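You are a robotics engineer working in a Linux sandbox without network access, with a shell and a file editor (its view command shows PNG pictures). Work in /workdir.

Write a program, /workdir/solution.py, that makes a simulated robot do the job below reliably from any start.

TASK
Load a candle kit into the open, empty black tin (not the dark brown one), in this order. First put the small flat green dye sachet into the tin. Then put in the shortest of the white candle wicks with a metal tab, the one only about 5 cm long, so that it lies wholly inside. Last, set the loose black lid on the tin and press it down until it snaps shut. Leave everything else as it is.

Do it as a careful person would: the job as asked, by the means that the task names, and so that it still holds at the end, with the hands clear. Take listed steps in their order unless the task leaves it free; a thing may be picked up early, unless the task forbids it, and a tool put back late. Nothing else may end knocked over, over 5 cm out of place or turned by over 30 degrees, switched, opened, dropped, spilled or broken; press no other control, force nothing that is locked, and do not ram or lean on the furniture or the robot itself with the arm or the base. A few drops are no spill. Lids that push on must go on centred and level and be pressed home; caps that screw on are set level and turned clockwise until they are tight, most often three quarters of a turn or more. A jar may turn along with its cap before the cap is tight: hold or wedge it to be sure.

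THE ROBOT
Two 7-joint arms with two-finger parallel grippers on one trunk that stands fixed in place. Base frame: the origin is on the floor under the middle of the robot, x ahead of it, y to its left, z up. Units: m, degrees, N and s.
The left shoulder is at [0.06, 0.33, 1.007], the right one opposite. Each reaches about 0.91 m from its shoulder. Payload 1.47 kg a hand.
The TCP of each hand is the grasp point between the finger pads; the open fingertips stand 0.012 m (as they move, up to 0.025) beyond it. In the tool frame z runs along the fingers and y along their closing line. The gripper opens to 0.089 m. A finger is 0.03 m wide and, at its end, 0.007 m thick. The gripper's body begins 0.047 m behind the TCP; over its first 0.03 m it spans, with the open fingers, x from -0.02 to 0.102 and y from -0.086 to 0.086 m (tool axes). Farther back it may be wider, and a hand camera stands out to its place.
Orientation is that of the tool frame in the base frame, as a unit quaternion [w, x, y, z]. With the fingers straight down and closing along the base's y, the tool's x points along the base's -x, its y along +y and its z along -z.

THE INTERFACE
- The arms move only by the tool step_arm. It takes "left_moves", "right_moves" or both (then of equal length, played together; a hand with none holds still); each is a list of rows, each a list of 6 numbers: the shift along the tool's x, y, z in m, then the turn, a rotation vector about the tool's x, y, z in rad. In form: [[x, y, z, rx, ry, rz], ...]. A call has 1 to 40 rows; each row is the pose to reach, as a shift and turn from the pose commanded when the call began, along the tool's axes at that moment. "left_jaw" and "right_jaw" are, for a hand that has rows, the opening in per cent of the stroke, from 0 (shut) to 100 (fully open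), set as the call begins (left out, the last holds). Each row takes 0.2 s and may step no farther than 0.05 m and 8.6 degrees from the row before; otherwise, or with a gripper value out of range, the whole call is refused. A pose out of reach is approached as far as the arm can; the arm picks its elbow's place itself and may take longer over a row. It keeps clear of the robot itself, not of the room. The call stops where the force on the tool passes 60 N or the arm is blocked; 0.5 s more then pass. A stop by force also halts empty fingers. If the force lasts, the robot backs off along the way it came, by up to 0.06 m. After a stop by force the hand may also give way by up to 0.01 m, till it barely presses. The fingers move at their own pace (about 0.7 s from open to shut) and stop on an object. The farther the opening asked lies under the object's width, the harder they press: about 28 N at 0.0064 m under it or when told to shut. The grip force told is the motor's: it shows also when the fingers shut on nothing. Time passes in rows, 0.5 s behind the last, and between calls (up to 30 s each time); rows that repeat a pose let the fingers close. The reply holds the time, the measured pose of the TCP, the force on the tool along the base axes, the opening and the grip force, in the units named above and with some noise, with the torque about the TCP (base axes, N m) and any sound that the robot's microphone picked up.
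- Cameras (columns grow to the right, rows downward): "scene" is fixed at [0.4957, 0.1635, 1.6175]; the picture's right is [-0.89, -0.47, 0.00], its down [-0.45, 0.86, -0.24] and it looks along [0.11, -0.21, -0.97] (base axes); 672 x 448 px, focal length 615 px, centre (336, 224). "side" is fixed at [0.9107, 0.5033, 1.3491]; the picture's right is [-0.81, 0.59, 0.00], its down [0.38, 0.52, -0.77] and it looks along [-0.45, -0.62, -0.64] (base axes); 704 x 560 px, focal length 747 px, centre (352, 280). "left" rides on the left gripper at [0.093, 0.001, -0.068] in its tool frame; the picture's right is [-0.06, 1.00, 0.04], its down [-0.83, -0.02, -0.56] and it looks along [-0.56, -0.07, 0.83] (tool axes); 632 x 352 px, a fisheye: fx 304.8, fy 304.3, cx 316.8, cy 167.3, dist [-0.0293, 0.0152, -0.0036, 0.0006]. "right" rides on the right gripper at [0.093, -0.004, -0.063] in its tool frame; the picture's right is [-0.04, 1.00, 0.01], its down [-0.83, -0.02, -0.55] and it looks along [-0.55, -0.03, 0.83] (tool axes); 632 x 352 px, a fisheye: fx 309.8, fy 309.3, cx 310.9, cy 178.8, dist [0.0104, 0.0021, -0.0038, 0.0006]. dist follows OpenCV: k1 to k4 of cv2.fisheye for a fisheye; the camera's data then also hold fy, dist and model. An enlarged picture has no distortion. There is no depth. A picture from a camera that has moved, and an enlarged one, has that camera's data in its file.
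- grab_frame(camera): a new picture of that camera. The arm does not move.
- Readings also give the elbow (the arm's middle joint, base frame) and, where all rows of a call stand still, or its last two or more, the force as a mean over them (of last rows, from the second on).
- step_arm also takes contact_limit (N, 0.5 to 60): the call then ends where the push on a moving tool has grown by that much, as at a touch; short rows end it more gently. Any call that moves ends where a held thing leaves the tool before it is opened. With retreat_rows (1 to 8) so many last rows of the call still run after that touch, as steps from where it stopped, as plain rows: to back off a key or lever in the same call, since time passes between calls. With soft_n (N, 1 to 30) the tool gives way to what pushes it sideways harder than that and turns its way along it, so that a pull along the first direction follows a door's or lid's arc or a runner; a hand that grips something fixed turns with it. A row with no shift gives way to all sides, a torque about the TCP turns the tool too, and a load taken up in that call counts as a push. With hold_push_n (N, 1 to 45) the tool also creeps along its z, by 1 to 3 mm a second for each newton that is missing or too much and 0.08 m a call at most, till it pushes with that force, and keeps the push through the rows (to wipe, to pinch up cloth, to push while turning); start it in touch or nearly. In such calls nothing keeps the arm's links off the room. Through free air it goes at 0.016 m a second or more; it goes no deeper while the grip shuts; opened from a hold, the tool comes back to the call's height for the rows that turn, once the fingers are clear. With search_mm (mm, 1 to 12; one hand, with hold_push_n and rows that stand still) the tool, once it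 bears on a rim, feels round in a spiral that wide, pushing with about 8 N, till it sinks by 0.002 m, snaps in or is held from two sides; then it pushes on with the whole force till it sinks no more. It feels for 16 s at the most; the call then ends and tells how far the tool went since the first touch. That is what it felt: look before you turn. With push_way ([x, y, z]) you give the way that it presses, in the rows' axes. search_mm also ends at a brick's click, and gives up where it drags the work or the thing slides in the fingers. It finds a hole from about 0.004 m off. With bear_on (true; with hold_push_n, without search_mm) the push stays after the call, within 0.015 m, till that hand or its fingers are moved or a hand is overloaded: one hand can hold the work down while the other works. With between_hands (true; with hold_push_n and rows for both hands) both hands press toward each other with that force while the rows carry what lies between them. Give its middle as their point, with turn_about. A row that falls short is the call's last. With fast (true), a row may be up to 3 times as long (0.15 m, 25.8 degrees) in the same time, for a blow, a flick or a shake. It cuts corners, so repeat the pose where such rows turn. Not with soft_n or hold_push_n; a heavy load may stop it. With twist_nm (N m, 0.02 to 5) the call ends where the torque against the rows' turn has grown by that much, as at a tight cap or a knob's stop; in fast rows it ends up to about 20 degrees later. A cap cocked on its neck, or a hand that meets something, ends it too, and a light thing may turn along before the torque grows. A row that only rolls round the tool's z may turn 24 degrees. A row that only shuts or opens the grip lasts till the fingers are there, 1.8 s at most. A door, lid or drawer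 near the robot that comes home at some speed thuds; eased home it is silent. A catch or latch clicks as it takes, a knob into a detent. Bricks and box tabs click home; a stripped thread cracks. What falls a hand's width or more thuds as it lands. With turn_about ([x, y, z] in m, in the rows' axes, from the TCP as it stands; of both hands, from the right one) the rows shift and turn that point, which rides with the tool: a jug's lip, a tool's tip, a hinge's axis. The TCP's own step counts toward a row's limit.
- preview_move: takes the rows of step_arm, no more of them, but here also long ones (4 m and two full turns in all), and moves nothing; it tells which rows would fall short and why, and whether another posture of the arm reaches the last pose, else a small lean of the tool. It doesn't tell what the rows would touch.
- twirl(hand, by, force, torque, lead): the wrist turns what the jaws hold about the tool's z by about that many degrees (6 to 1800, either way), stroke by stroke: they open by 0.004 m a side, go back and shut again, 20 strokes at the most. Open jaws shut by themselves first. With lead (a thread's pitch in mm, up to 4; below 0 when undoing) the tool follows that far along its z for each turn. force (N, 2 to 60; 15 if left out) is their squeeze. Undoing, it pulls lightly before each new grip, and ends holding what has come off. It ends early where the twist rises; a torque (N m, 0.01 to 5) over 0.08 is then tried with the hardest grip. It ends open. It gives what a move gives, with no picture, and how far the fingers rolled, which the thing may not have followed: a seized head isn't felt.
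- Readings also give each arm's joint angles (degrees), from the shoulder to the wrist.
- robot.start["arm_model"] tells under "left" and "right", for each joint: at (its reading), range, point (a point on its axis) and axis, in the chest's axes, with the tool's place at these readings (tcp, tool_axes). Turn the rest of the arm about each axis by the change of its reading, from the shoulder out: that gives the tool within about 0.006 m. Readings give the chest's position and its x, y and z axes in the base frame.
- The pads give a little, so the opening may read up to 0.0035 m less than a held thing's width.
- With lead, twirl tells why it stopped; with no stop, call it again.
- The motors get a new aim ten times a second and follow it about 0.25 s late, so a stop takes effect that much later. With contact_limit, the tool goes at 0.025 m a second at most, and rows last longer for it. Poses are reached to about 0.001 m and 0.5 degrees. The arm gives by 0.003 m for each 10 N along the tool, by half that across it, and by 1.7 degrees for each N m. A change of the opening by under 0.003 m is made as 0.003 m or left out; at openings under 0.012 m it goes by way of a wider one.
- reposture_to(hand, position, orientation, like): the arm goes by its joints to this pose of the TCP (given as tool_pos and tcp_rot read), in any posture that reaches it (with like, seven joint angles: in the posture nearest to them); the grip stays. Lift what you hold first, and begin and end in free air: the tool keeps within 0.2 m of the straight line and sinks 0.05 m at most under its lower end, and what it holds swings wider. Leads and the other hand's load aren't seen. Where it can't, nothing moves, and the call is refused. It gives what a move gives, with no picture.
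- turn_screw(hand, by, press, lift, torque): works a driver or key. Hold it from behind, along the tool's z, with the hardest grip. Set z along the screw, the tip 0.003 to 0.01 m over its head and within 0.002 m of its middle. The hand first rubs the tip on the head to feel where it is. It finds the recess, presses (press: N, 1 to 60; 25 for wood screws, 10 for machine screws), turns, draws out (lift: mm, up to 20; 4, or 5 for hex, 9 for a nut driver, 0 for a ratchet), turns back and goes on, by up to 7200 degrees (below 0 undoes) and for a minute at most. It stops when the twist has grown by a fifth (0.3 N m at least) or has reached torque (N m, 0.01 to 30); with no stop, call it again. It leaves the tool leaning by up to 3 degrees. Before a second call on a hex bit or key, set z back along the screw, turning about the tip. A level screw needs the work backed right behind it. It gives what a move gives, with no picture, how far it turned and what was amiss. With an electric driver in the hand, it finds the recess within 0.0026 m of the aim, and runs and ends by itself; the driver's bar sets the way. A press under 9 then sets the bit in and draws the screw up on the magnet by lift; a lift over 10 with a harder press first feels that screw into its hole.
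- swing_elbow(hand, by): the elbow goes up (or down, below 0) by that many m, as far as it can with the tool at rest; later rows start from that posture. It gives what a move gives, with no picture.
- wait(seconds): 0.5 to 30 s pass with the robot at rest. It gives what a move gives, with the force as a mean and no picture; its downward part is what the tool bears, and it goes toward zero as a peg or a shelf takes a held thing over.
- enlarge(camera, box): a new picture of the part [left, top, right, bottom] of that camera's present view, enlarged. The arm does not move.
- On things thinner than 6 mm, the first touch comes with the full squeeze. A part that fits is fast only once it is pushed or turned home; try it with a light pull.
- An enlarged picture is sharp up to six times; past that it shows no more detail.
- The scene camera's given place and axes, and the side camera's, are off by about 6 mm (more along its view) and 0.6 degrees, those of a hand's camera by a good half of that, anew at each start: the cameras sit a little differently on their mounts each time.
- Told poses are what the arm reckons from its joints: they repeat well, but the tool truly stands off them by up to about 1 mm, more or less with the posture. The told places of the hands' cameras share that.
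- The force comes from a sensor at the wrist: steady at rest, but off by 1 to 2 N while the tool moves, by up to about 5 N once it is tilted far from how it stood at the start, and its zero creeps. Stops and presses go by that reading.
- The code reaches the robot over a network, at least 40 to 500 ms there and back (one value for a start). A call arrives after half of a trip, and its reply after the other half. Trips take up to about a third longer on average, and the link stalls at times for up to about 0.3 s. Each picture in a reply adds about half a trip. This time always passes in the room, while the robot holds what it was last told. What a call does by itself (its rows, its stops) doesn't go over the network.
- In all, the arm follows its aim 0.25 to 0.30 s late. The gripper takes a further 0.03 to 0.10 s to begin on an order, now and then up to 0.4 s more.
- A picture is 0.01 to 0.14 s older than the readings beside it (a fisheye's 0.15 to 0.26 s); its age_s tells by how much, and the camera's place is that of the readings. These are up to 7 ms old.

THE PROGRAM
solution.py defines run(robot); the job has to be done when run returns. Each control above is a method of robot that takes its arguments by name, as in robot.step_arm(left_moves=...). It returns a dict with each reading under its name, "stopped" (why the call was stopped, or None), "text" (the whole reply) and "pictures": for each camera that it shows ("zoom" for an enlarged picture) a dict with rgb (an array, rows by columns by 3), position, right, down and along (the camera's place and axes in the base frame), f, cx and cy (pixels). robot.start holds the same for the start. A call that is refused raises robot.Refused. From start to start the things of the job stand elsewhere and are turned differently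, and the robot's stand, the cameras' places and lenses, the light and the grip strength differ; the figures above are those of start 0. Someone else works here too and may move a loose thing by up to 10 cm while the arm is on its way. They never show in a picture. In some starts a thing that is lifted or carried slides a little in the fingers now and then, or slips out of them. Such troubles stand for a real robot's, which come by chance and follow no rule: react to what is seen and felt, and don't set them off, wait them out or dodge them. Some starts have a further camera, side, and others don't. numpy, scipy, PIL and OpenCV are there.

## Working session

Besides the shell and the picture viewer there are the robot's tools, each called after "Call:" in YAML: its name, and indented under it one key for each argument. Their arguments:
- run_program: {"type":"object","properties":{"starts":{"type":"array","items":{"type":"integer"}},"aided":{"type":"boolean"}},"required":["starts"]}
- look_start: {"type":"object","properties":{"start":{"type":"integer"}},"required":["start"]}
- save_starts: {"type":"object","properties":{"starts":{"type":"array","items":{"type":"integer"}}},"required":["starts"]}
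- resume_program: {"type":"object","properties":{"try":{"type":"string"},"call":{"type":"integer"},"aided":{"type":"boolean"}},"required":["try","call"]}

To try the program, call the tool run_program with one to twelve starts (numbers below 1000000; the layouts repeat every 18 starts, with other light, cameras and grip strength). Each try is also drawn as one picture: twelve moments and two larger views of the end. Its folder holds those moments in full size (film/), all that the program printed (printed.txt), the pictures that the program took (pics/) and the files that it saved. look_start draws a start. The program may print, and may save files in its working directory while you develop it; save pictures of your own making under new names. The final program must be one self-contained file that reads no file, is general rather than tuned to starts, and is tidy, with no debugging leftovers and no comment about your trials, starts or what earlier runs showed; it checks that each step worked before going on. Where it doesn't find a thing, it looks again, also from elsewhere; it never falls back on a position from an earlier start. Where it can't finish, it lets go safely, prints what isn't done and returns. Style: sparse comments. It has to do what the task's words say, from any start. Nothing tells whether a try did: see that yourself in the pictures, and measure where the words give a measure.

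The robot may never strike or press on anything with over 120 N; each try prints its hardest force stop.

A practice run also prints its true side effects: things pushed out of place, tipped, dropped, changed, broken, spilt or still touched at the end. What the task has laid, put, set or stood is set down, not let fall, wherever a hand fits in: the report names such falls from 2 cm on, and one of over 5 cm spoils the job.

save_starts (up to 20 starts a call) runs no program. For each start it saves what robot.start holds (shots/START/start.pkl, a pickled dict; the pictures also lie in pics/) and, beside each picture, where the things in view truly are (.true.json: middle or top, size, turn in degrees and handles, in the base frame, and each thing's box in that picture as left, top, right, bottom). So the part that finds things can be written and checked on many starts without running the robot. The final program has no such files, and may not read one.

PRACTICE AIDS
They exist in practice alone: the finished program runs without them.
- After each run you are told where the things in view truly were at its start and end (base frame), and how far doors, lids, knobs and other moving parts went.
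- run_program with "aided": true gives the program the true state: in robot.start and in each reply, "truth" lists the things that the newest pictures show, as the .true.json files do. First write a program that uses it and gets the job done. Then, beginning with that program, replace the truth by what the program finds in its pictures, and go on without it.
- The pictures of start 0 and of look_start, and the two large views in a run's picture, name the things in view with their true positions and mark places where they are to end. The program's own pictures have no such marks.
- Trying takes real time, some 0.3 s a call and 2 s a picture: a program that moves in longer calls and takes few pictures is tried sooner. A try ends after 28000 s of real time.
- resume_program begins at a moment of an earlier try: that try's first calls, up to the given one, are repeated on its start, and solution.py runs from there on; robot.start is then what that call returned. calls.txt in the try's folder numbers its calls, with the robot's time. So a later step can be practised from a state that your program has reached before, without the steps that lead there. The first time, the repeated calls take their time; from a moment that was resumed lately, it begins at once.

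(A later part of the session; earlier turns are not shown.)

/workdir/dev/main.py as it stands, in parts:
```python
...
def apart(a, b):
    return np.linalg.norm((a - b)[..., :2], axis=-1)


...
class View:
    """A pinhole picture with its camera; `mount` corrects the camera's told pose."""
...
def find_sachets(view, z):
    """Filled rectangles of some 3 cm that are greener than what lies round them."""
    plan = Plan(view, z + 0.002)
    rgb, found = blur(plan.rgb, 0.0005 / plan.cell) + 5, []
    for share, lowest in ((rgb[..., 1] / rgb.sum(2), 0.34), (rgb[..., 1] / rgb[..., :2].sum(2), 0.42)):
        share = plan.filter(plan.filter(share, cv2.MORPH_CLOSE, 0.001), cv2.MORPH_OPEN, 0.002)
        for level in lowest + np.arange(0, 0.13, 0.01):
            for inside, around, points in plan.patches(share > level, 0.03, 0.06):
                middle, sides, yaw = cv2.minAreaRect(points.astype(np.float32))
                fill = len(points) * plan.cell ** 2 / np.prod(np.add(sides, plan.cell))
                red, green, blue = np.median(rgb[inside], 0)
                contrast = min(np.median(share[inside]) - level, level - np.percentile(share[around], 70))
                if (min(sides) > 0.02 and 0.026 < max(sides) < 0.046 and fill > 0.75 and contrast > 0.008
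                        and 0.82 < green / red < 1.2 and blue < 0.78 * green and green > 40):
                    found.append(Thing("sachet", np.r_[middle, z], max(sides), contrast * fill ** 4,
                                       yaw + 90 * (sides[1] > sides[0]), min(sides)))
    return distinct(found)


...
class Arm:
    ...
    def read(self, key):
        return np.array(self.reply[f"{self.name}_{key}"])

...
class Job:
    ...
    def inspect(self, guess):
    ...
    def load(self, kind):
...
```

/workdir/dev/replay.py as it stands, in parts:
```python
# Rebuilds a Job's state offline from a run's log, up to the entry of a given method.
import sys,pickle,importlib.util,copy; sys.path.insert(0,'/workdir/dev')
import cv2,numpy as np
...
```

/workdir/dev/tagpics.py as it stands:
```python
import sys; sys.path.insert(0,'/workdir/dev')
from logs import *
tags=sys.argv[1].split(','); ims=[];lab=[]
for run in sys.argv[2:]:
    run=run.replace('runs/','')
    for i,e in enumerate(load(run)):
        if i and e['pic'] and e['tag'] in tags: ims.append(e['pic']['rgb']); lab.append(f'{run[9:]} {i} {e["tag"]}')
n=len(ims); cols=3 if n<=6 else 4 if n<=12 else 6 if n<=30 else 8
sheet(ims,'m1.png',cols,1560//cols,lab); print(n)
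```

Call:
run_program:
  starts: [91,92,93,94,95,96,97,98,99,100,101,102]

```text
start 91: the program ran to its end; ended at 245 s after 135 calls; force stops 0; side effects: wax crumb was pushed out of place; picture: runs/038_start91/film.png
truly, at the start (base frame, m): green dye sachet middle [0.685, -0.086, 0.706], turned 53.0 degrees; black tin middle [0.618, 0.0, 0.722], turned 108.0 degrees; very short tabbed candle wick middle [0.644, 0.109, 0.708], turned -51.0 degrees; scale unit key middle [0.639, 0.28, 0.726], slid to -0.0 (shut 0.0, open 0.001); scale tare key middle [0.635, 0.299, 0.726], slid to -0.0 (shut 0.0, open 0.001); scale power key middle [0.631, 0.317, 0.726], slid to -0.0 (shut 0.0, open 0.001); white paper serviette middle [0.717, 0.2, 0.707], its own corners [[0.648, 0.221, 0.705], [0.655, 0.228, 0.706], [0.774, 0.245, 0.706], [0.765, 0.249, 0.706]], 53% lying open; white kitchen scale middle [0.701, 0.348, 0.722], turned -78.0 degrees; dark blue rag middle [0.714, -0.198, 0.712], its own corners [[0.622, -0.151, 0.707], [0.665, -0.13, 0.708], [0.806, -0.191, 0.707], [0.777, -0.15, 0.707]], 55% lying open
truly, at the end (base frame, m): green dye sachet middle [0.617, -0.001, 0.71], turned 62.0 degrees; black tin middle [0.617, -0.001, 0.722], turned 110.0 degrees; very short tabbed candle wick middle [0.621, 0.003, 0.713], turned -27.0 degrees; scale power key middle [0.631, 0.317, 0.726], slid to -0.0 (shut 0.0, open 0.001); scale tare key middle [0.635, 0.299, 0.726], slid to -0.0 (shut 0.0, open 0.001); scale unit key middle [0.639, 0.28, 0.726], slid to -0.0 (shut 0.0, open 0.001); white kitchen scale middle [0.701, 0.348, 0.722], turned -78.0 degrees
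truly, parts that move: scale unit key slides from 0 (shut) to 1 (open) mm: -0 at the start, -0 to -0 on the way, -0 at the end; scale tare key slides from 0 (shut) to 1 (open) mm: -0 at the start, -0 to -0 on the way, -0 at the end; scale power key slides from 0 (shut) to 1 (open) mm: -0 at the start, -0 to -0 on the way, -0 at the end; thermometer power key slides from 0 (shut) to 1 (open) mm: -0 at the start, -0 to -0 on the way, -0 at the end; thermometer unit key slides from 0 (shut) to 1 (open) mm: -0 at the start, -0 to -0 on the way, -0 at the end; lighter button slides from 0 (shut) to 4 (open) mm: -0 at the start, -0 to -0 on the way, -0 at the end
The sachet and the wick are in the tin, and its lid has snapped shut.
calls 136 picks 3 lineups 1 presses 1 tucks 0 drags 0

start 92: the program ran to its end; ended at 261 s after 125 calls; force stops 0; side effects: none; picture: runs/038_start92/film.png
truly, at the start (base frame, m): green dye sachet middle [0.684, -0.02, 0.768], turned 29.0 degrees; black tin middle [0.665, -0.13, 0.785], turned 48.0 degrees; very short tabbed candle wick middle [0.622, 0.077, 0.77], turned 2.0 degrees; scale unit key middle [0.719, 0.274, 0.79], slid to -0.0 (shut 0.0, open 0.001); scale tare key middle [0.718, 0.294, 0.79], slid to -0.0 (shut 0.0, open 0.001); scale power key middle [0.718, 0.315, 0.79], slid to -0.0 (shut 0.0, open 0.001); white paper serviette middle [0.774, 0.137, 0.769], its own corners [[0.702, 0.166, 0.767], [0.71, 0.173, 0.767], [0.839, 0.179, 0.768], [0.83, 0.186, 0.768]], 53% lying open
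truly, at the end (base frame, m): green dye sachet middle [0.665, -0.129, 0.772], turned 49.0 degrees; black tin middle [0.664, -0.13, 0.785], turned 43.0 degrees; very short tabbed candle wick middle [0.663, -0.129, 0.775], turned -41.0 degrees; scale power key middle [0.718, 0.315, 0.79], slid to -0.0 (shut 0.0, open 0.001); scale tare key middle [0.718, 0.294, 0.79], slid to -0.0 (shut 0.0, open 0.001); scale unit key middle [0.719, 0.274, 0.79], slid to -0.0 (shut 0.0, open 0.001)
truly, parts that move: scale unit key slides from 0 (shut) to 1 (open) mm: -0 at the start, -0 to -0 on the way, -0 at the end; scale tare key slides from 0 (shut) to 1 (open) mm: -0 at the start, -0 to -0 on the way, -0 at the end; scale power key slides from 0 (shut) to 1 (open) mm: -0 at the start, -0 to -0 on the way, -0 at the end; thermometer unit key slides from 0 (shut) to 1 (open) mm: -0 at the start, -0 to -0 on the way, -0 at the end; thermometer power key slides from 0 (shut) to 1 (open) mm: -0 at the start, -0 to -0 on the way, -0 at the end; lighter button slides from 0 (shut) to 4 (open) mm: -0 at the start, -0 to -0 on the way, -0 at the end
The sachet and the wick are in the tin, and its lid has snapped shut.
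calls 126 picks 3 lineups 1 presses 0 tucks 0 drags 0

start 93: the program ran to its end; ended at 209 s after 109 calls; force stops 0; side effects: none; picture: runs/038_start93/film.png
truly, at the start (base frame, m): green dye sachet middle [0.645, -0.024, 0.692], turned -54.0 degrees; black tin middle [0.565, -0.063, 0.708], turned 107.0 degrees; very short tabbed candle wick middle [0.559, 0.025, 0.694], turned 28.0 degrees; dark blue rag middle [0.663, -0.182, 0.697], its own corners [[0.574, -0.135, 0.693], [0.616, -0.115, 0.694], [0.752, -0.177, 0.693], [0.725, -0.136, 0.693]], 55% lying open; scale unit key middle [0.595, 0.299, 0.712], slid to -0.0 (shut 0.0, open 0.001); scale tare key middle [0.595, 0.318, 0.712], slid to -0.0 (shut 0.0, open 0.001); black tin lid middle [0.746, -0.065, 0.696], turned -123.0 degrees; scale power key middle [0.596, 0.337, 0.712], slid to -0.0 (shut 0.0, open 0.001); waxy gold tin middle [0.821, -0.195, 0.71], turned -92.0 degrees; white paper serviette middle [0.674, 0.207, 0.693], its own corners [[0.606, 0.229, 0.691], [0.613, 0.236, 0.692], [0.73, 0.249, 0.692], [0.721, 0.254, 0.692]], 53% lying open; probe sheath middle [0.838, -0.119, 0.697], turned 96.0 degrees; white kitchen scale middle [0.669, 0.35, 0.707], turned -91.0 degrees; probe thermometer middle [0.834, -0.062, 0.697], turned 121.0 degrees; gold tin lid middle [0.919, -0.138, 0.728], turned -101.0 degrees; copper tin lid middle [0.872, -0.074, 0.698], turned -87.0 degrees; wick sticker middle [0.769, 0.192, 0.691], turned -136.0 degrees
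truly, at the end (base frame, m): green dye sachet middle [0.562, -0.066, 0.696], turned -62.0 degrees; black tin middle [0.563, -0.065, 0.708], turned 108.0 degrees; very short tabbed candle wick middle [0.566, -0.064, 0.698], turned 25.0 degrees; scale power key middle [0.596, 0.337, 0.712], slid to -0.0 (shut 0.0, open 0.001); scale tare key middle [0.595, 0.318, 0.712], slid to -0.0 (shut 0.0, open 0.001); scale unit key middle [0.595, 0.299, 0.712], slid to -0.0 (shut 0.0, open 0.001); white kitchen scale middle [0.669, 0.35, 0.707], turned -91.0 degrees; crumpled tissue middle [0.632, 0.608, 0.703]
truly, parts that move: scale unit key slides from 0 (shut) to 1 (open) mm: -0 at the start, -0 to -0 on the way, -0 at the end; scale tare key slides from 0 (shut) to 1 (open) mm: -0 at the start, -0 to -0 on the way, -0 at the end; scale power key slides from 0 (shut) to 1 (open) mm: -0 at the start, -0 to -0 on the way, -0 at the end; thermometer power key slides from 0 (shut) to 1 (open) mm: -0 at the start, -0 to -0 on the way, -0 at the end; thermometer unit key slides from 0 (shut) to 1 (open) mm: -0 at the start, -0 to -0 on the way, -0 at the end; lighter button slides from 0 (shut) to 4 (open) mm: -0 at the start, -0 to -0 on the way, -0 at the end
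The sachet and the wick are in the tin, and its lid has snapped shut.
calls 110 picks 3 lineups 1 presses 1 tucks 0 drags 0

start 94: the program ran to its end; ended at 178 s after 94 calls; force stops 0; side effects: none; picture: runs/038_start94/film.png
truly, at the start (base frame, m): green dye sachet middle [0.649, -0.047, 0.694], turned 17.0 degrees; black tin middle [0.611, 0.065, 0.709], turned -68.0 degrees; very short tabbed candle wick middle [0.632, -0.095, 0.696], turned -3.0 degrees; scale unit key middle [0.642, 0.248, 0.713], slid to -0.0 (shut 0.0, open 0.001); scale tare key middle [0.641, 0.267, 0.713], slid to -0.0 (shut 0.0, open 0.001); scale power key middle [0.64, 0.286, 0.713], slid to -0.0 (shut 0.0, open 0.001); dark blue rag middle [0.715, -0.218, 0.699], its own corners [[0.628, -0.169, 0.695], [0.67, -0.15, 0.696], [0.804, -0.215, 0.695], [0.778, -0.174, 0.695]], 55% lying open; white kitchen scale middle [0.712, 0.303, 0.709], turned -88.0 degrees; white paper serviette middle [0.736, 0.166, 0.695], its own corners [[0.67, 0.19, 0.693], [0.677, 0.196, 0.693], [0.792, 0.207, 0.694], [0.784, 0.212, 0.694]], 53% lying open; black tin lid middle [0.799, -0.105, 0.698], turned -143.0 degrees; wick sticker middle [0.822, 0.145, 0.693], turned -124.0 degrees; waxy gold tin middle [0.868, -0.234, 0.712], turned -64.0 degrees; wooden craft stick middle [0.887, 0.111, 0.75], turned -143.0 degrees; probe sheath middle [0.89, -0.159, 0.699], turned 94.0 degrees; wooden craft stick middle [0.872, 0.038, 0.747], turned -132.0 degrees; wooden craft stick middle [0.895, 0.084, 0.748], turned 144.0 degrees
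truly, at the end (base frame, m): green dye sachet middle [0.649, -0.047, 0.694], turned 17.0 degrees; black tin middle [0.611, 0.065, 0.709], turned -68.0 degrees; very short tabbed candle wick middle [0.632, -0.095, 0.696], turned -3.0 degrees; scale power key middle [0.64, 0.286, 0.713], slid to -0.0 (shut 0.0, open 0.001); scale tare key middle [0.641, 0.267, 0.713], slid to -0.0 (shut 0.0, open 0.001); scale unit key middle [0.642, 0.248, 0.713], slid to -0.0 (shut 0.0, open 0.001); white kitchen scale middle [0.712, 0.303, 0.709], turned -88.0 degrees; crumpled tissue middle [0.705, 0.563, 0.704]
truly, parts that move: scale unit key slides from 0 (shut) to 1 (open) mm: -0 at the start, -0 to -0 on the way, -0 at the end; scale tare key slides from 0 (shut) to 1 (open) mm: -0 at the start, -0 to -0 on the way, -0 at the end; scale power key slides from 0 (shut) to 1 (open) mm: -0 at the start, -0 to -0 on the way, -0 at the end; thermometer power key slides from 0 (shut) to 1 (open) mm: -0 at the start, -0 to -0 on the way, -0 at the end; thermometer unit key slides from 0 (shut) to 1 (open) mm: -0 at the start, -0 to -0 on the way, -0 at the end
Stopped: the sachet was not found. Not done: put the dye sachet into the tin; put the short wick into the tin; set the lid on the tin; press the lid shut.
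calls 95 picks 0 lineups 0 presses 0 tucks 0 drags 0

start 95: the program ran to its end; ended at 287 s after 161 calls; force stops 0; side effects: none; picture: runs/038_start95/film.png
truly, at the start (base frame, m): green dye sachet middle [0.622, 0.064, 0.678], turned -63.0 degrees; black tin middle [0.583, -0.041, 0.693], turned 41.0 degrees; very short tabbed candle wick middle [0.646, 0.109, 0.68], turned 81.0 degrees; scale power key middle [0.671, 0.247, 0.697], slid to -0.0 (shut 0.0, open 0.001); scale tare key middle [0.676, 0.229, 0.697], slid to -0.0 (shut 0.0, open 0.001); scale unit key middle [0.682, 0.212, 0.697], slid to -0.0 (shut 0.0, open 0.001); white kitchen scale middle [0.734, 0.283, 0.693], turned -72.0 degrees; white paper serviette middle [0.732, 0.111, 0.679], its own corners [[0.669, 0.14, 0.677], [0.677, 0.146, 0.678], [0.792, 0.146, 0.678], [0.784, 0.152, 0.678]], 53% lying open; dark blue rag middle [0.68, -0.267, 0.683], its own corners [[0.598, -0.21, 0.679], [0.641, -0.196, 0.68], [0.767, -0.272, 0.679], [0.745, -0.229, 0.679]], 55% lying open; wick sticker middle [0.811, 0.097, 0.677], turned -75.0 degrees; black tin lid middle [0.774, -0.163, 0.682], turned -90.0 degrees; wooden craft stick middle [0.877, 0.044, 0.733], turned -148.0 degrees; waxy gold tin middle [0.828, -0.291, 0.696], turned -128.0 degrees; wooden craft stick middle [0.883, 0.016, 0.732], turned 139.0 degrees; wooden craft stick middle [0.856, -0.027, 0.73], turned -137.0 degrees; crumpled tissue middle [0.736, 0.506, 0.688]
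truly, at the end (base frame, m): green dye sachet middle [0.583, -0.043, 0.681], turned -57.0 degrees; black tin middle [0.583, -0.042, 0.693], turned 44.0 degrees; very short tabbed candle wick middle [0.586, -0.036, 0.684], turned 146.0 degrees; scale power key middle [0.671, 0.247, 0.697], slid to -0.0 (shut 0.0, open 0.001); scale tare key middle [0.676, 0.229, 0.697], slid to -0.0 (shut 0.0, open 0.001); scale unit key middle [0.682, 0.212, 0.697], slid to -0.0 (shut 0.0, open 0.001); crumpled tissue middle [0.736, 0.506, 0.688]
truly, parts that move: scale power key slides from 0 (shut) to 1 (open) mm: -0 at the start, -0 to -0 on the way, -0 at the end; scale tare key slides from 0 (shut) to 1 (open) mm: -0 at the start, -0 to -0 on the way, -0 at the end; scale unit key slides from 0 (shut) to 1 (open) mm: -0 at the start, -0 to -0 on the way, -0 at the end; thermometer power key slides from 0 (shut) to 1 (open) mm: -0 at the start, -0 to -0 on the way, -0 at the end; thermometer unit key slides from 0 (shut) to 1 (open) mm: -0 at the start, -0 to -0 on the way, -0 at the end
The sachet and the wick are in the tin, and its lid has snapped shut.
calls 162 picks 3 lineups 2 presses 1 tucks 0 drags 0

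start 96: the program ran to its end; ended at 224 s after 109 calls; force stops 0; side effects: none; picture: runs/038_start96/film.png
truly, at the start (base frame, m): green dye sachet middle [0.532, 0.024, 0.68], turned 109.0 degrees; black tin middle [0.564, -0.059, 0.696], turned 28.0 degrees; very short tabbed candle wick middle [0.629, 0.009, 0.683], turned 0.0 degrees; dark blue rag middle [0.63, -0.239, 0.686], its own corners [[0.55, -0.181, 0.682], [0.593, -0.168, 0.683], [0.718, -0.246, 0.682], [0.697, -0.203, 0.682]], 55% lying open; black tin lid middle [0.729, -0.128, 0.685], turned -109.0 degrees; waxy gold tin middle [0.777, -0.271, 0.698], turned -131.0 degrees; scale unit key middle [0.621, 0.284, 0.7], slid to -0.0 (shut 0.0, open 0.001); scale tare key middle [0.626, 0.302, 0.7], slid to -0.0 (shut 0.0, open 0.001); white paper serviette middle [0.69, 0.137, 0.681], its own corners [[0.628, 0.167, 0.68], [0.635, 0.173, 0.68], [0.751, 0.172, 0.681], [0.743, 0.177, 0.68]], 53% lying open; probe sheath middle [0.808, -0.2, 0.686], turned 88.0 degrees; scale power key middle [0.631, 0.32, 0.7], slid to -0.0 (shut 0.0, open 0.001); probe thermometer middle [0.812, -0.144, 0.686], turned 113.0 degrees; wooden craft stick middle [0.811, -0.004, 0.733], turned -138.0 degrees; gold tin lid middle [0.87, -0.224, 0.716], turned -113.0 degrees; lighter button middle [0.844, -0.113, 0.684], slid to -0.0 (shut 0.0, open 0.004); copper tin lid middle [0.852, -0.161, 0.687], turned -99.0 degrees
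truly, at the end (base frame, m): green dye sachet middle [0.565, -0.06, 0.684], turned 115.0 degrees; black tin middle [0.564, -0.061, 0.696], turned 25.0 degrees; very short tabbed candle wick middle [0.568, -0.059, 0.687], turned 24.0 degrees; dark blue rag middle [0.63, -0.239, 0.686], its own corners [[0.55, -0.181, 0.682], [0.593, -0.168, 0.683], [0.718, -0.246, 0.682], [0.697, -0.203, 0.682]], 55% lying open; scale power key middle [0.631, 0.32, 0.7], slid to -0.0 (shut 0.0, open 0.001); scale tare key middle [0.626, 0.302, 0.7], slid to -0.0 (shut 0.0, open 0.001); scale unit key middle [0.621, 0.284, 0.7], slid to -0.0 (shut 0.0, open 0.001); black tin lid middle [0.564, -0.061, 0.709], turned -21.0 degrees
truly, parts that move: scale unit key slides from 0 (shut) to 1 (open) mm: -0 at the start, -0 to -0 on the way, -0 at the end; scale tare key slides from 0 (shut) to 1 (open) mm: -0 at the start, -0 to -0 on the way, -0 at the end; scale power key slides from 0 (shut) to 1 (open) mm: -0 at the start, -0 to -0 on the way, -0 at the end; lighter button slides from 0 (shut) to 4 (open) mm: -0 at the start, -0 to -0 on the way, -0 at the end; thermometer power key slides from 0 (shut) to 1 (open) mm: -0 at the start, -0 to -0 on the way, -0 at the end; thermometer unit key slides from 0 (shut) to 1 (open) mm: -0 at the start, -0 to -0 on the way, -0 at the end
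The sachet and the wick are in the tin, and its lid has snapped shut.
calls 110 picks 3 lineups 1 presses 1 tucks 0 drags 0

start 97: the program ran to its end; ended at 245 s after 133 calls; force stops 0; side effects: none; picture: runs/038_start97/film.png
truly, at the start (base frame, m): green dye sachet middle [0.711, 0.171, 0.723], turned -12.0 degrees; black tin middle [0.615, 0.136, 0.739], turned 81.0 degrees; very short tabbed candle wick middle [0.595, 0.057, 0.725], turned 110.0 degrees; dark blue rag middle [0.719, -0.143, 0.729], its own corners [[0.626, -0.096, 0.724], [0.669, -0.075, 0.725], [0.811, -0.136, 0.724], [0.782, -0.094, 0.724]], 55% lying open; scale unit key middle [0.613, 0.377, 0.743], slid to -0.0 (shut 0.0, open 0.001); scale tare key middle [0.617, 0.396, 0.743], slid to -0.0 (shut 0.0, open 0.001); scale power key middle [0.622, 0.415, 0.743], slid to -0.0 (shut 0.0, open 0.001); black tin lid middle [0.791, -0.012, 0.728], turned -122.0 degrees; waxy gold tin middle [0.864, -0.132, 0.742], turned -124.0 degrees; white kitchen scale middle [0.699, 0.411, 0.739], turned -104.0 degrees; white paper serviette middle [0.72, 0.259, 0.724], its own corners [[0.65, 0.28, 0.722], [0.657, 0.287, 0.723], [0.777, 0.304, 0.723], [0.768, 0.309, 0.723]], 53% lying open; probe sheath middle [0.898, -0.073, 0.728], turned 92.0 degrees
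truly, at the end (base frame, m): green dye sachet middle [0.616, 0.135, 0.727], turned -17.0 degrees; black tin middle [0.615, 0.137, 0.739], turned 83.0 degrees; very short tabbed candle wick middle [0.615, 0.138, 0.73], turned 156.0 degrees; scale unit key middle [0.613, 0.377, 0.743], slid to -0.0 (shut 0.0, open 0.001); scale tare key middle [0.617, 0.396, 0.743], slid to -0.0 (shut 0.0, open 0.001); scale power key middle [0.622, 0.415, 0.743], slid to -0.0 (shut 0.0, open 0.001); white kitchen scale middle [0.699, 0.411, 0.739], turned -104.0 degrees; black tin lid middle [0.615, 0.137, 0.753], turned 171.0 degrees
truly, parts that move: scale unit key slides from 0 (shut) to 1 (open) mm: -0 at the start, -0 to -0 on the way, -0 at the end; scale tare key slides from 0 (shut) to 1 (open) mm: -0 at the start, -0 to -0 on the way, -0 at the end; scale power key slides from 0 (shut) to 1 (open) mm: -0 at the start, -0 to -0 on the way, -0 at the end; thermometer power key slides from 0 (shut) to 1 (open) mm: -0 at the start, -0 to -0 on the way, -0 at the end; thermometer unit key slides from 0 (shut) to 1 (open) mm: -0 at the start, -0 to -0 on the way, -0 at the end; lighter button slides from 0 (shut) to 4 (open) mm: -0 at the start, -0 to -0 on the way, -0 at the end
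The sachet and the wick are in the tin, and its lid has snapped shut.
calls 134 picks 3 lineups 1 presses 1 tucks 0 drags 0

start 98: the program ran to its end; ended at 240 s after 120 calls; force stops 0; side effects: none; picture: runs/038_start98/film.png
truly, at the start (base frame, m): green dye sachet middle [0.672, 0.149, 0.767], turned -96.0 degrees; black tin middle [0.617, -0.015, 0.784], turned -75.0 degrees; very short tabbed candle wick middle [0.579, 0.26, 0.769], turned 115.0 degrees; scale unit key middle [0.629, 0.389, 0.789], slid to -0.0 (shut 0.0, open 0.001); scale tare key middle [0.623, 0.409, 0.789], slid to -0.0 (shut 0.0, open 0.001); scale power key middle [0.617, 0.429, 0.789], slid to -0.0 (shut 0.0, open 0.001)
truly, at the end (base frame, m): green dye sachet middle [0.614, -0.014, 0.771], turned -126.0 degrees; black tin middle [0.615, -0.015, 0.784], turned -79.0 degrees; very short tabbed candle wick middle [0.615, -0.013, 0.774], turned 142.0 degrees; scale power key middle [0.617, 0.429, 0.789], slid to -0.0 (shut 0.0, open 0.001); scale tare key middle [0.623, 0.409, 0.789], slid to -0.0 (shut 0.0, open 0.001); scale unit key middle [0.629, 0.389, 0.789], slid to -0.0 (shut 0.0, open 0.001)
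truly, parts that move: scale unit key slides from 0 (shut) to 1 (open) mm: -0 at the start, -0 to -0 on the way, -0 at the end; scale tare key slides from 0 (shut) to 1 (open) mm: -0 at the start, -0 to -0 on the way, -0 at the end; scale power key slides from 0 (shut) to 1 (open) mm: -0 at the start, -0 to -0 on the way, -0 at the end; thermometer power key slides from 0 (shut) to 1 (open) mm: -0 at the start, -0 to -0 on the way, -0 at the end; thermometer unit key slides from 0 (shut) to 1 (open) mm: -0 at the start, -0 to -0 on the way, -0 at the end; lighter button slides from 0 (shut) to 4 (open) mm: -0 at the start, -0 to -0 on the way, -0 at the end
The sachet and the wick are in the tin, and its lid has snapped shut.
calls 121 picks 3 lineups 1 presses 1 tucks 0 drags 0

start 99: the program ran to its end; ended at 229 s after 119 calls; force stops 0; side effects: none; picture: runs/038_start99/film.png
truly, at the start (base frame, m): green dye sachet middle [0.647, 0.055, 0.793], turned -79.0 degrees; black tin middle [0.63, -0.085, 0.811], turned 33.0 degrees; very short tabbed candle wick middle [0.666, -0.182, 0.795], turned 2.0 degrees; dark blue rag middle [0.647, -0.303, 0.799], its own corners [[0.551, -0.239, 0.794], [0.601, -0.222, 0.796], [0.748, -0.308, 0.794], [0.722, -0.259, 0.794]], 55% lying open; white paper serviette middle [0.704, 0.134, 0.794], its own corners [[0.63, 0.167, 0.792], [0.639, 0.175, 0.793], [0.772, 0.176, 0.793], [0.763, 0.183, 0.793]], 53% lying open; scale unit key middle [0.655, 0.323, 0.815], slid to -0.0 (shut 0.0, open 0.001); scale tare key middle [0.67, 0.34, 0.815], slid to -0.0 (shut 0.0, open 0.001); scale power key middle [0.684, 0.356, 0.815], slid to -0.0 (shut 0.0, open 0.001); white kitchen scale middle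 [0.757, 0.313, 0.81], turned -131.0 degrees; wick sticker middle [0.797, 0.112, 0.792], turned -143.0 degrees; black tin lid middle [0.754, -0.174, 0.798], turned -47.0 degrees
truly, at the end (base frame, m): green dye sachet middle [0.63, -0.086, 0.797], turned -66.0 degrees; black tin middle [0.63, -0.086, 0.811], turned 34.0 degrees; very short tabbed candle wick middle [0.632, -0.088, 0.8], turned 23.0 degrees; scale unit key middle [0.655, 0.323, 0.815], slid to -0.0 (shut 0.0, open 0.001); dark blue rag middle [0.647, -0.303, 0.799], its own corners [[0.551, -0.239, 0.794], [0.601, -0.222, 0.796], [0.748, -0.308, 0.794], [0.722, -0.259, 0.794]], 55% lying open; scale tare key middle [0.67, 0.34, 0.815], slid to -0.0 (shut 0.0, open 0.001); scale power key middle [0.684, 0.356, 0.815], slid to -0.0 (shut 0.0, open 0.001)
truly, parts that move: scale unit key slides from 0 (shut) to 1 (open) mm: -0 at the start, -0 to -0 on the way, -0 at the end; scale tare key slides from 0 (shut) to 1 (open) mm: -0 at the start, -0 to -0 on the way, -0 at the end; scale power key slides from 0 (shut) to 1 (open) mm: -0 at the start, -0 to -0 on the way, -0 at the end; lighter button slides from 0 (shut) to 4 (open) mm: -0 at the start, -0 to -0 on the way, -0 at the end; thermometer power key slides from 0 (shut) to 1 (open) mm: -0 at the start, -0 to -0 on the way, -0 at the end; thermometer unit key slides from 0 (shut) to 1 (open) mm: -0 at the start, -0 to -0 on the way, -0 at the end
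The sachet and the wick are in the tin, and its lid has snapped shut.
calls 120 picks 3 lineups 1 presses 1 tucks 0 drags 0

start 100: the program ran to its end; ended at 268 s after 141 calls; force stops 0; side effects: none; picture: runs/038_start100/film.png
truly, at the start (base frame, m): green dye sachet middle [0.58, -0.04, 0.714], turned -138.0 degrees; black tin middle [0.628, -0.125, 0.73], turned -145.0 degrees; very short tabbed candle wick middle [0.597, 0.098, 0.716], turned -73.0 degrees; dark blue rag middle [0.679, -0.255, 0.72], its own corners [[0.592, -0.201, 0.716], [0.636, -0.184, 0.717], [0.771, -0.256, 0.715], [0.746, -0.213, 0.716]], 55% lying open; waxy gold tin middle [0.825, -0.258, 0.733], turned -44.0 degrees; black tin lid middle [0.764, -0.137, 0.719], turned -90.0 degrees; scale tare key middle [0.663, 0.246, 0.734], slid to -0.0 (shut 0.0, open 0.001); scale unit key middle [0.673, 0.23, 0.734], slid to -0.0 (shut 0.0, open 0.001); scale power key middle [0.652, 0.262, 0.734], slid to -0.0 (shut 0.0, open 0.001); probe sheath middle [0.861, -0.202, 0.72], turned 92.0 degrees; white paper serviette middle [0.717, 0.139, 0.715], its own corners [[0.65, 0.166, 0.714], [0.657, 0.173, 0.714], [0.777, 0.179, 0.714], [0.768, 0.184, 0.714]], 53% lying open
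truly, at the end (base frame, m): green dye sachet middle [0.63, -0.124, 0.718], turned -129.0 degrees; black tin middle [0.631, -0.124, 0.73], turned -145.0 degrees; very short tabbed candle wick middle [0.632, -0.129, 0.721], turned -42.0 degrees; dark blue rag middle [0.679, -0.255, 0.72], its own corners [[0.592, -0.201, 0.716], [0.636, -0.184, 0.717], [0.771, -0.256, 0.715], [0.746, -0.213, 0.716]], 55% lying open; scale power key middle [0.652, 0.262, 0.734], slid to -0.0 (shut 0.0, open 0.001); black tin lid middle [0.631, -0.124, 0.744], turned -145.0 degrees; scale tare key middle [0.663, 0.246, 0.734], slid to -0.0 (shut 0.0, open 0.001)
truly, parts that move: scale tare key slides from 0 (shut) to 1 (open) mm: -0 at the start, -0 to -0 on the way, -0 at the end; scale unit key slides from 0 (shut) to 1 (open) mm: -0 at the start, -0 to -0 on the way, -0 at the end; scale power key slides from 0 (shut) to 1 (open) mm: -0 at the start, -0 to -0 on the way, -0 at the end; thermometer power key slides from 0 (shut) to 1 (open) mm: -0 at the start, -0 to -0 on the way, -0 at the end; thermometer unit key slides from 0 (shut) to 1 (open) mm: -0 at the start, -0 to -0 on the way, -0 at the end
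The sachet and the wick are in the tin, and its lid has snapped shut.
calls 142 picks 3 lineups 1 presses 1 tucks 0 drags 0

start 101: the program ran to its end; ended at 296 s after 148 calls; force stops 0; side effects: none; picture: runs/038_start101/film.png
truly, at the start (base frame, m): green dye sachet middle [0.748, 0.15, 0.773], turned -125.0 degrees; black tin middle [0.653, -0.04, 0.791], turned -110.0 degrees; very short tabbed candle wick middle [0.624, 0.236, 0.775], turned -85.0 degrees; dark blue rag middle [0.727, -0.196, 0.779], its own corners [[0.624, -0.149, 0.775], [0.669, -0.124, 0.776], [0.826, -0.184, 0.774], [0.793, -0.14, 0.774]], 55% lying open; scale unit key middle [0.577, 0.334, 0.795], slid to -0.0 (shut 0.0, open 0.001); scale tare key middle [0.574, 0.355, 0.795], slid to -0.0 (shut 0.0, open 0.001); scale power key middle [0.57, 0.376, 0.795], slid to -0.0 (shut 0.0, open 0.001)
truly, at the end (base frame, m): green dye sachet middle [0.653, -0.039, 0.777], turned -124.0 degrees; black tin middle [0.652, -0.038, 0.791], turned -113.0 degrees; very short tabbed candle wick middle [0.659, -0.034, 0.78], turned -33.0 degrees; scale power key middle [0.57, 0.376, 0.795], slid to -0.0 (shut 0.0, open 0.001); scale tare key middle [0.574, 0.355, 0.795], slid to -0.0 (shut 0.0, open 0.001); scale unit key middle [0.577, 0.334, 0.795], slid to -0.0 (shut 0.0, open 0.001); white kitchen scale middle [0.648, 0.406, 0.79], turned -80.0 degrees
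truly, parts that move: scale unit key slides from 0 (shut) to 1 (open) mm: -0 at the start, -0 to -0 on the way, -0 at the end; scale tare key slides from 0 (shut) to 1 (open) mm: -0 at the start, -0 to -0 on the way, -0 at the end; scale power key slides from 0 (shut) to 1 (open) mm: -0 at the start, -0 to -0 on the way, -0 at the end; thermometer power key slides from 0 (shut) to 1 (open) mm: -0 at the start, -0 to -0 on the way, -0 at the end; thermometer unit key slides from 0 (shut) to 1 (open) mm: -0 at the start, -0 to -0 on the way, -0 at the end; lighter button slides from 0 (shut) to 4 (open) mm: -0 at the start, -0 to -0 on the way, -0 at the end
The sachet and the wick are in the tin, and its lid has snapped shut.
calls 149 picks 3 lineups 1 presses 1 tucks 0 drags 0

start 102: the program ran to its end; ended at 286 s after 135 calls; force stops 0; side effects: none; picture: runs/038_start102/film.png
truly, at the start (base frame, m): green dye sachet middle [0.589, -0.055, 0.762], turned -121.0 degrees; black tin middle [0.752, 0.004, 0.779], turned -113.0 degrees; very short tabbed candle wick middle [0.601, -0.133, 0.764], turned -62.0 degrees; scale unit key middle [0.615, 0.303, 0.784], slid to -0.0 (shut 0.0, open 0.001); scale tare key middle [0.615, 0.323, 0.784], slid to -0.0 (shut 0.0, open 0.001); scale power key middle [0.616, 0.344, 0.784], slid to -0.0 (shut 0.0, open 0.001); white paper serviette middle [0.739, 0.193, 0.763], its own corners [[0.666, 0.217, 0.761], [0.673, 0.225, 0.762], [0.801, 0.24, 0.762], [0.791, 0.245, 0.762]], 53% lying open; white kitchen scale middle [0.696, 0.359, 0.779], turned -91.0 degrees; dark blue rag middle [0.728, -0.231, 0.768], its own corners [[0.63, -0.179, 0.763], [0.676, -0.158, 0.765], [0.826,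 -0.226, 0.763], [0.796, -0.181, 0.763]], 55% lying open
truly, at the end (base frame, m): green dye sachet middle [0.752, 0.007, 0.766], turned -115.0 degrees; black tin middle [0.752, 0.006, 0.779], turned -113.0 degrees; very short tabbed candle wick middle [0.752, 0.005, 0.769], turned -26.0 degrees; scale power key middle [0.616, 0.344, 0.784], slid to -0.0 (shut 0.0, open 0.001); scale tare key middle [0.615, 0.323, 0.784], slid to -0.0 (shut 0.0, open 0.001); scale unit key middle [0.615, 0.303, 0.784], slid to -0.0 (shut 0.0, open 0.001); white kitchen scale middle [0.696, 0.359, 0.779], turned -91.0 degrees
truly, parts that move: scale unit key slides from 0 (shut) to 1 (open) mm: -0 at the start, -0 to -0 on the way, -0 at the end; scale tare key slides from 0 (shut) to 1 (open) mm: -0 at the start, -0 to -0 on the way, -0 at the end; scale power key slides from 0 (shut) to 1 (open) mm: -0 at the start, -0 to -0 on the way, -0 at the end; thermometer power key slides from 0 (shut) to 1 (open) mm: -0 at the start, -0 to -0 on the way, -0 at the end; thermometer unit key slides from 0 (shut) to 1 (open) mm: -0 at the start, -0 to -0 on the way, -0 at the end; lighter button slides from 0 (shut) to 4 (open) mm: -0 at the start, -0 to -0 on the way, -0 at the end
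The sachet and the wick are in the tin, and its lid has snapped shut.
calls 136 picks 3 lineups 1 presses 1 tucks 0 drags 0
```

```bash
cd /workdir; grep -vE '^ *[0-9]* *\. |=fit' runs/038_start94/trace.txt | cut -c1-150; python dev/tagpics.py inspect,confirm runs/038_start94
```

```text
  3 survey  [[ 0.802  -0.119   0.6377]
 [ 0.5995  0.0625  0.6377]
 [ 0.6421 -0.059   0.6377]
 21  set_table  0.6937000000000002
 21 locate  tin
 21  inspect  <tin [ 0.792  -0.089   0.6937] d56.0 s0.27 y0>
 23   confirm  <tin [ 0.7981 -0.1023  0.6937] d56.9 s0.99 y0>
 25   =confirm  -> False
 28  inspect  <tin [ 0.799  -0.108   0.6937] d56.0 s0.97 y0>
 30   confirm  <tin [ 0.7988 -0.1043  0.6937] d56.8 s1.00 y0>
 32   =confirm  -> False
 32  inspect  <tin [0.6145 0.0585 0.6937] d59.0 s0.96 y0>
 34   confirm  <tin [0.6107 0.0656 0.6937] d61.0 s1.00 y0>
 36   =confirm  -> True
 36  =inspect  -> <tin [0.6107 0.0656 0.6937] d61.0 s1.00 y0>
 36 =locate  -> <tin [0.6107 0.0656 0.6937] d61.0 s1.00 y0>
 36 locate  sachet
 36  inspect  <sachet [ 0.6488 -0.0455  0.6937] d31.4 s0.03 y18>
 43  inspect  <sachet [ 0.6493 -0.0546  0.6937] d32.2 s0.03 y18>
 48  inspect  <sachet [ 0.6488 -0.0443  0.6937] d32.0 s0.03 y18>
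 55  inspect  <sachet [ 0.6487 -0.0459  0.6937] d30.8 s0.03 y17>
 64  inspect  <sachet [ 0.6493 -0.0474  0.6937] d27.4 s0.00 y16>
 73  inspect  <sachet [ 0.6486 -0.0462  0.6937] d30.5 s0.03 y17>
 83  inspect  <sachet [ 0.6493 -0.0548  0.6937] d31.4 s0.03 y18>
 88  inspect  <sachet [ 0.6488 -0.0443  0.6937] d31.9 s0.03 y18>
 92 put_back 
22
```

View /workdir/pics/m1.png

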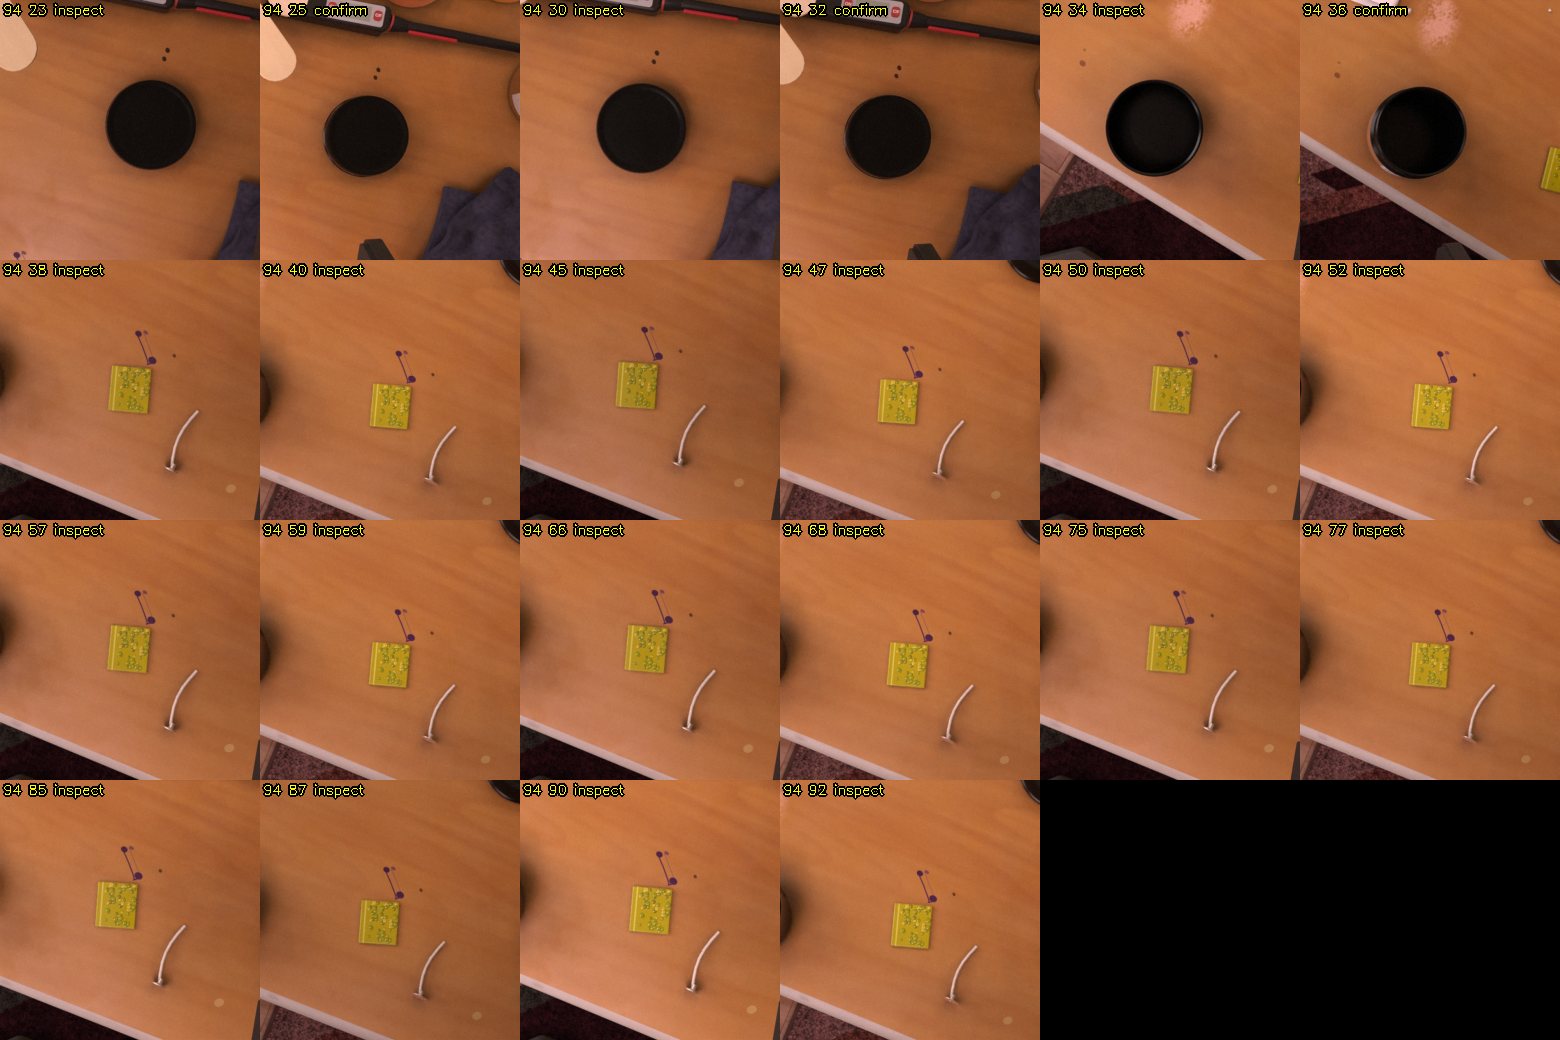

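```bash
cd /workdir && cat > /tmp/t3.py <<'E'
import sys,time,glob,os,re; sys.path.insert(0,'/workdir/dev')
from logs import *; from main import *
import pickle
from multiprocessing import Pool
def one(run):
    try: tr=open(f'/workdir/runs/{run}/trace.txt').read().split('\n'); L=load(run)
    except Exception as e: return []
    out=[]; z=None; kind=None; seen={}
    for l in tr:
        m=re.match(r' *(\d+) +inspect +<(\w+) \[([^\]]*)\]',l)
        if m:
            i=int(m[1]); kind=m[2]; pos=np.array(m[3].split(),float)
            j=next((j for j in range(i+1,len(L)) if L[j]['pic']),None)
            if j: out.append((run,j,kind,pos,L[j]['pic']))
    for j,e in enumerate(L):
        if e['pic'] and e['tag']=='carry_over_tin': out.append((run,j,'carry',np.zeros(3),e['pic']))
    return out
runs=[os.path.basename(r) for r in sorted(glob.glob('/workdir/runs/0*')) if os.path.exists(r+'/trace.txt')]
with Pool(2) as p: R=sum(p.map(one,runs),[])
pickle.dump(R,open('/tmp/close.pkl','wb')); print(len(R),len({r[0] for r in R}))
E
OMP_NUM_THREADS=1 python /tmp/t3.py; cat > /tmp/t4.py <<'E'
import sys,pickle,inspect; sys.path.insert(0,'/workdir/dev')
import main; from main import *
src=inspect.getsource(main.find_sachets).replace("and 0.82 < green / red < 1.2 and blue < 0.78 * green and green > 40","").replace("min(sides)))\n","min(sides))); found[-1].c=np.r_[red,green,blue]; found[-1].a=np.median(rgb[around],0)\n")
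exec(src)
R=pickle.load(open('/tmp/close.pkl','rb')); done=set(); rows=[]
for run,j,kind,pos,pic in R:
    if kind!='sachet' or run[4:] in done: continue
    f=[t for t in find_sachets(View(pic),pos[2]) if apart(t.pos,pos)<0.05]
    if f:
        done.add(run[4:]); t=f[0]; r,g,b=t.c; R_,G_,B_=t.a
        rows.append((g/r,b/g,g,G_/R_,B_/G_,(g/r)/(G_/R_),(b/g)/(B_/G_),t.score,int(run[9:])))
rows=np.array(sorted(rows)); np.set_printoptions(precision=3,suppress=True,linewidth=150)
print(len(rows)); print(rows[:8]); print(np.percentile(rows,[0,5,50,95,100],axis=0))
E
python /tmp/t4.py
```

```text
619 63
50
[[  0.805   0.258 138.1     0.616   0.614   1.307   0.42    0.035  94.   ]
 [  0.885   0.303 134.721   0.722   0.506   1.226   0.599   0.027  83.   ]
 [  0.928   0.204 126.368   0.664   0.745   1.396   0.274   0.055  91.   ]
 [  0.928   0.249 160.304   0.771   0.486   1.204   0.513   0.027  86.   ]
 [  0.928   0.199 159.814   0.761   0.525   1.221   0.379   0.034  56.   ]
 [  0.93    0.192 143.272   0.613   0.577   1.517   0.332   0.052 100.   ]
 [  0.935   0.145 154.06    0.66    0.47    1.417   0.309   0.048  75.   ]
 [  0.942   0.215 181.731   0.705   0.442   1.336   0.485   0.035  87.   ]]
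[[  0.805   0.096 103.784   0.589   0.398   1.168   0.117   0.027  54.   ]
 [  0.928   0.146 110.684   0.62    0.439   1.205   0.212   0.032  56.45 ]
 [  0.98    0.231 150.551   0.73    0.591   1.346   0.354   0.047  79.5  ]
 [  1.078   0.294 178.23    0.834   0.837   1.523   0.513   0.063 101.55 ]
 [  1.151   0.31  190.06    0.88    0.845   1.716   0.606   0.074 121.   ]]
```

```bash
cd /workdir && python dev/tagpics.py inspect,carry_over_tin,clasp,line_up_lid,check_lid runs/038_start91; cat runs/038_start91/printed.txt | head; ls runs/038_start91; grep -vE '^ *[0-9]* *\. |=fit' runs/038_start91/trace.txt | cut -c1-130 | grep -E 'locate  ->|reach_for  <|inspect  <'
```

```text
14
The sachet and the wick are in the tin, and its lid has snapped shut.
calls 136 picks 3 lineups 1 presses 1 tucks 0 drags 0
calls.txt
film
film.png
log.pkl
pics
printed.txt
solution.py
state122.pkl
state25.pkl
state68.pkl
state92.pkl
trace.txt
 21  inspect  <tin [0.62   0.0045 0.7045] d59.0 s1.49 y0>
 25 =locate  -> <tin [ 0.6191 -0.0002  0.7045] d62.8 s0.97 y0>
 45  inspect  <sachet [ 0.6859 -0.0842  0.7045] d32.2 s0.04 y53>
 49 =locate  -> <sachet [ 0.6854 -0.0862  0.7045] d32.7 s0.05 y53>
 49  inspect  <tin [ 0.6191 -0.0002  0.7045] d62.8 s0.97 y0>
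 51 =locate  -> <tin [ 0.6185 -0.0007  0.7045] d62.9 s1.00 y0>
 51  inspect  <sachet [ 0.6854 -0.0862  0.7045] d32.7 s0.05 y53>
 53 =locate  -> <sachet [ 0.6858 -0.0862  0.7045] d32.8 s0.05 y53>
 53  reach_for  <G <[ 0.6863 -0.0866  0.7331] y-37 t25> o42 c0.0>
 65   inspect  <tin [ 0.6185 -0.0007  0.7059] d62.9 s1.00 y0>
 68  =locate  -> <tin [ 0.6186 -0.0005  0.7059] d62.5 s0.99 y0>
 68  inspect  <wick [0.6498 0.1101 0.7059] d43.2 s2.86 y128>
 72 =locate  -> <wick [0.6471 0.1103 0.7059] d44.6 s10.65 y129>
 72  reach_for  <G <[0.6471 0.1103 0.7303] y-51 t0> o24 c0.0>
 89   inspect  <tin [ 0.6186 -0.0005  0.707 ] d62.5 s0.99 y0>
 92  =locate  -> <tin [ 0.6182 -0.0004  0.707 ] d62.1 s1.00 y0>
 94  inspect  <lid [ 0.7935 -0.076   0.707 ] d59.0 s3.98 y0>
 98 =locate  -> <lid [ 0.7924 -0.0765  0.707 ] d64.1 s1.00 y0>
 98  reach_for  <G <[ 0.7928 -0.0765  0.7319] y0 t28> o78 c0.0>
```

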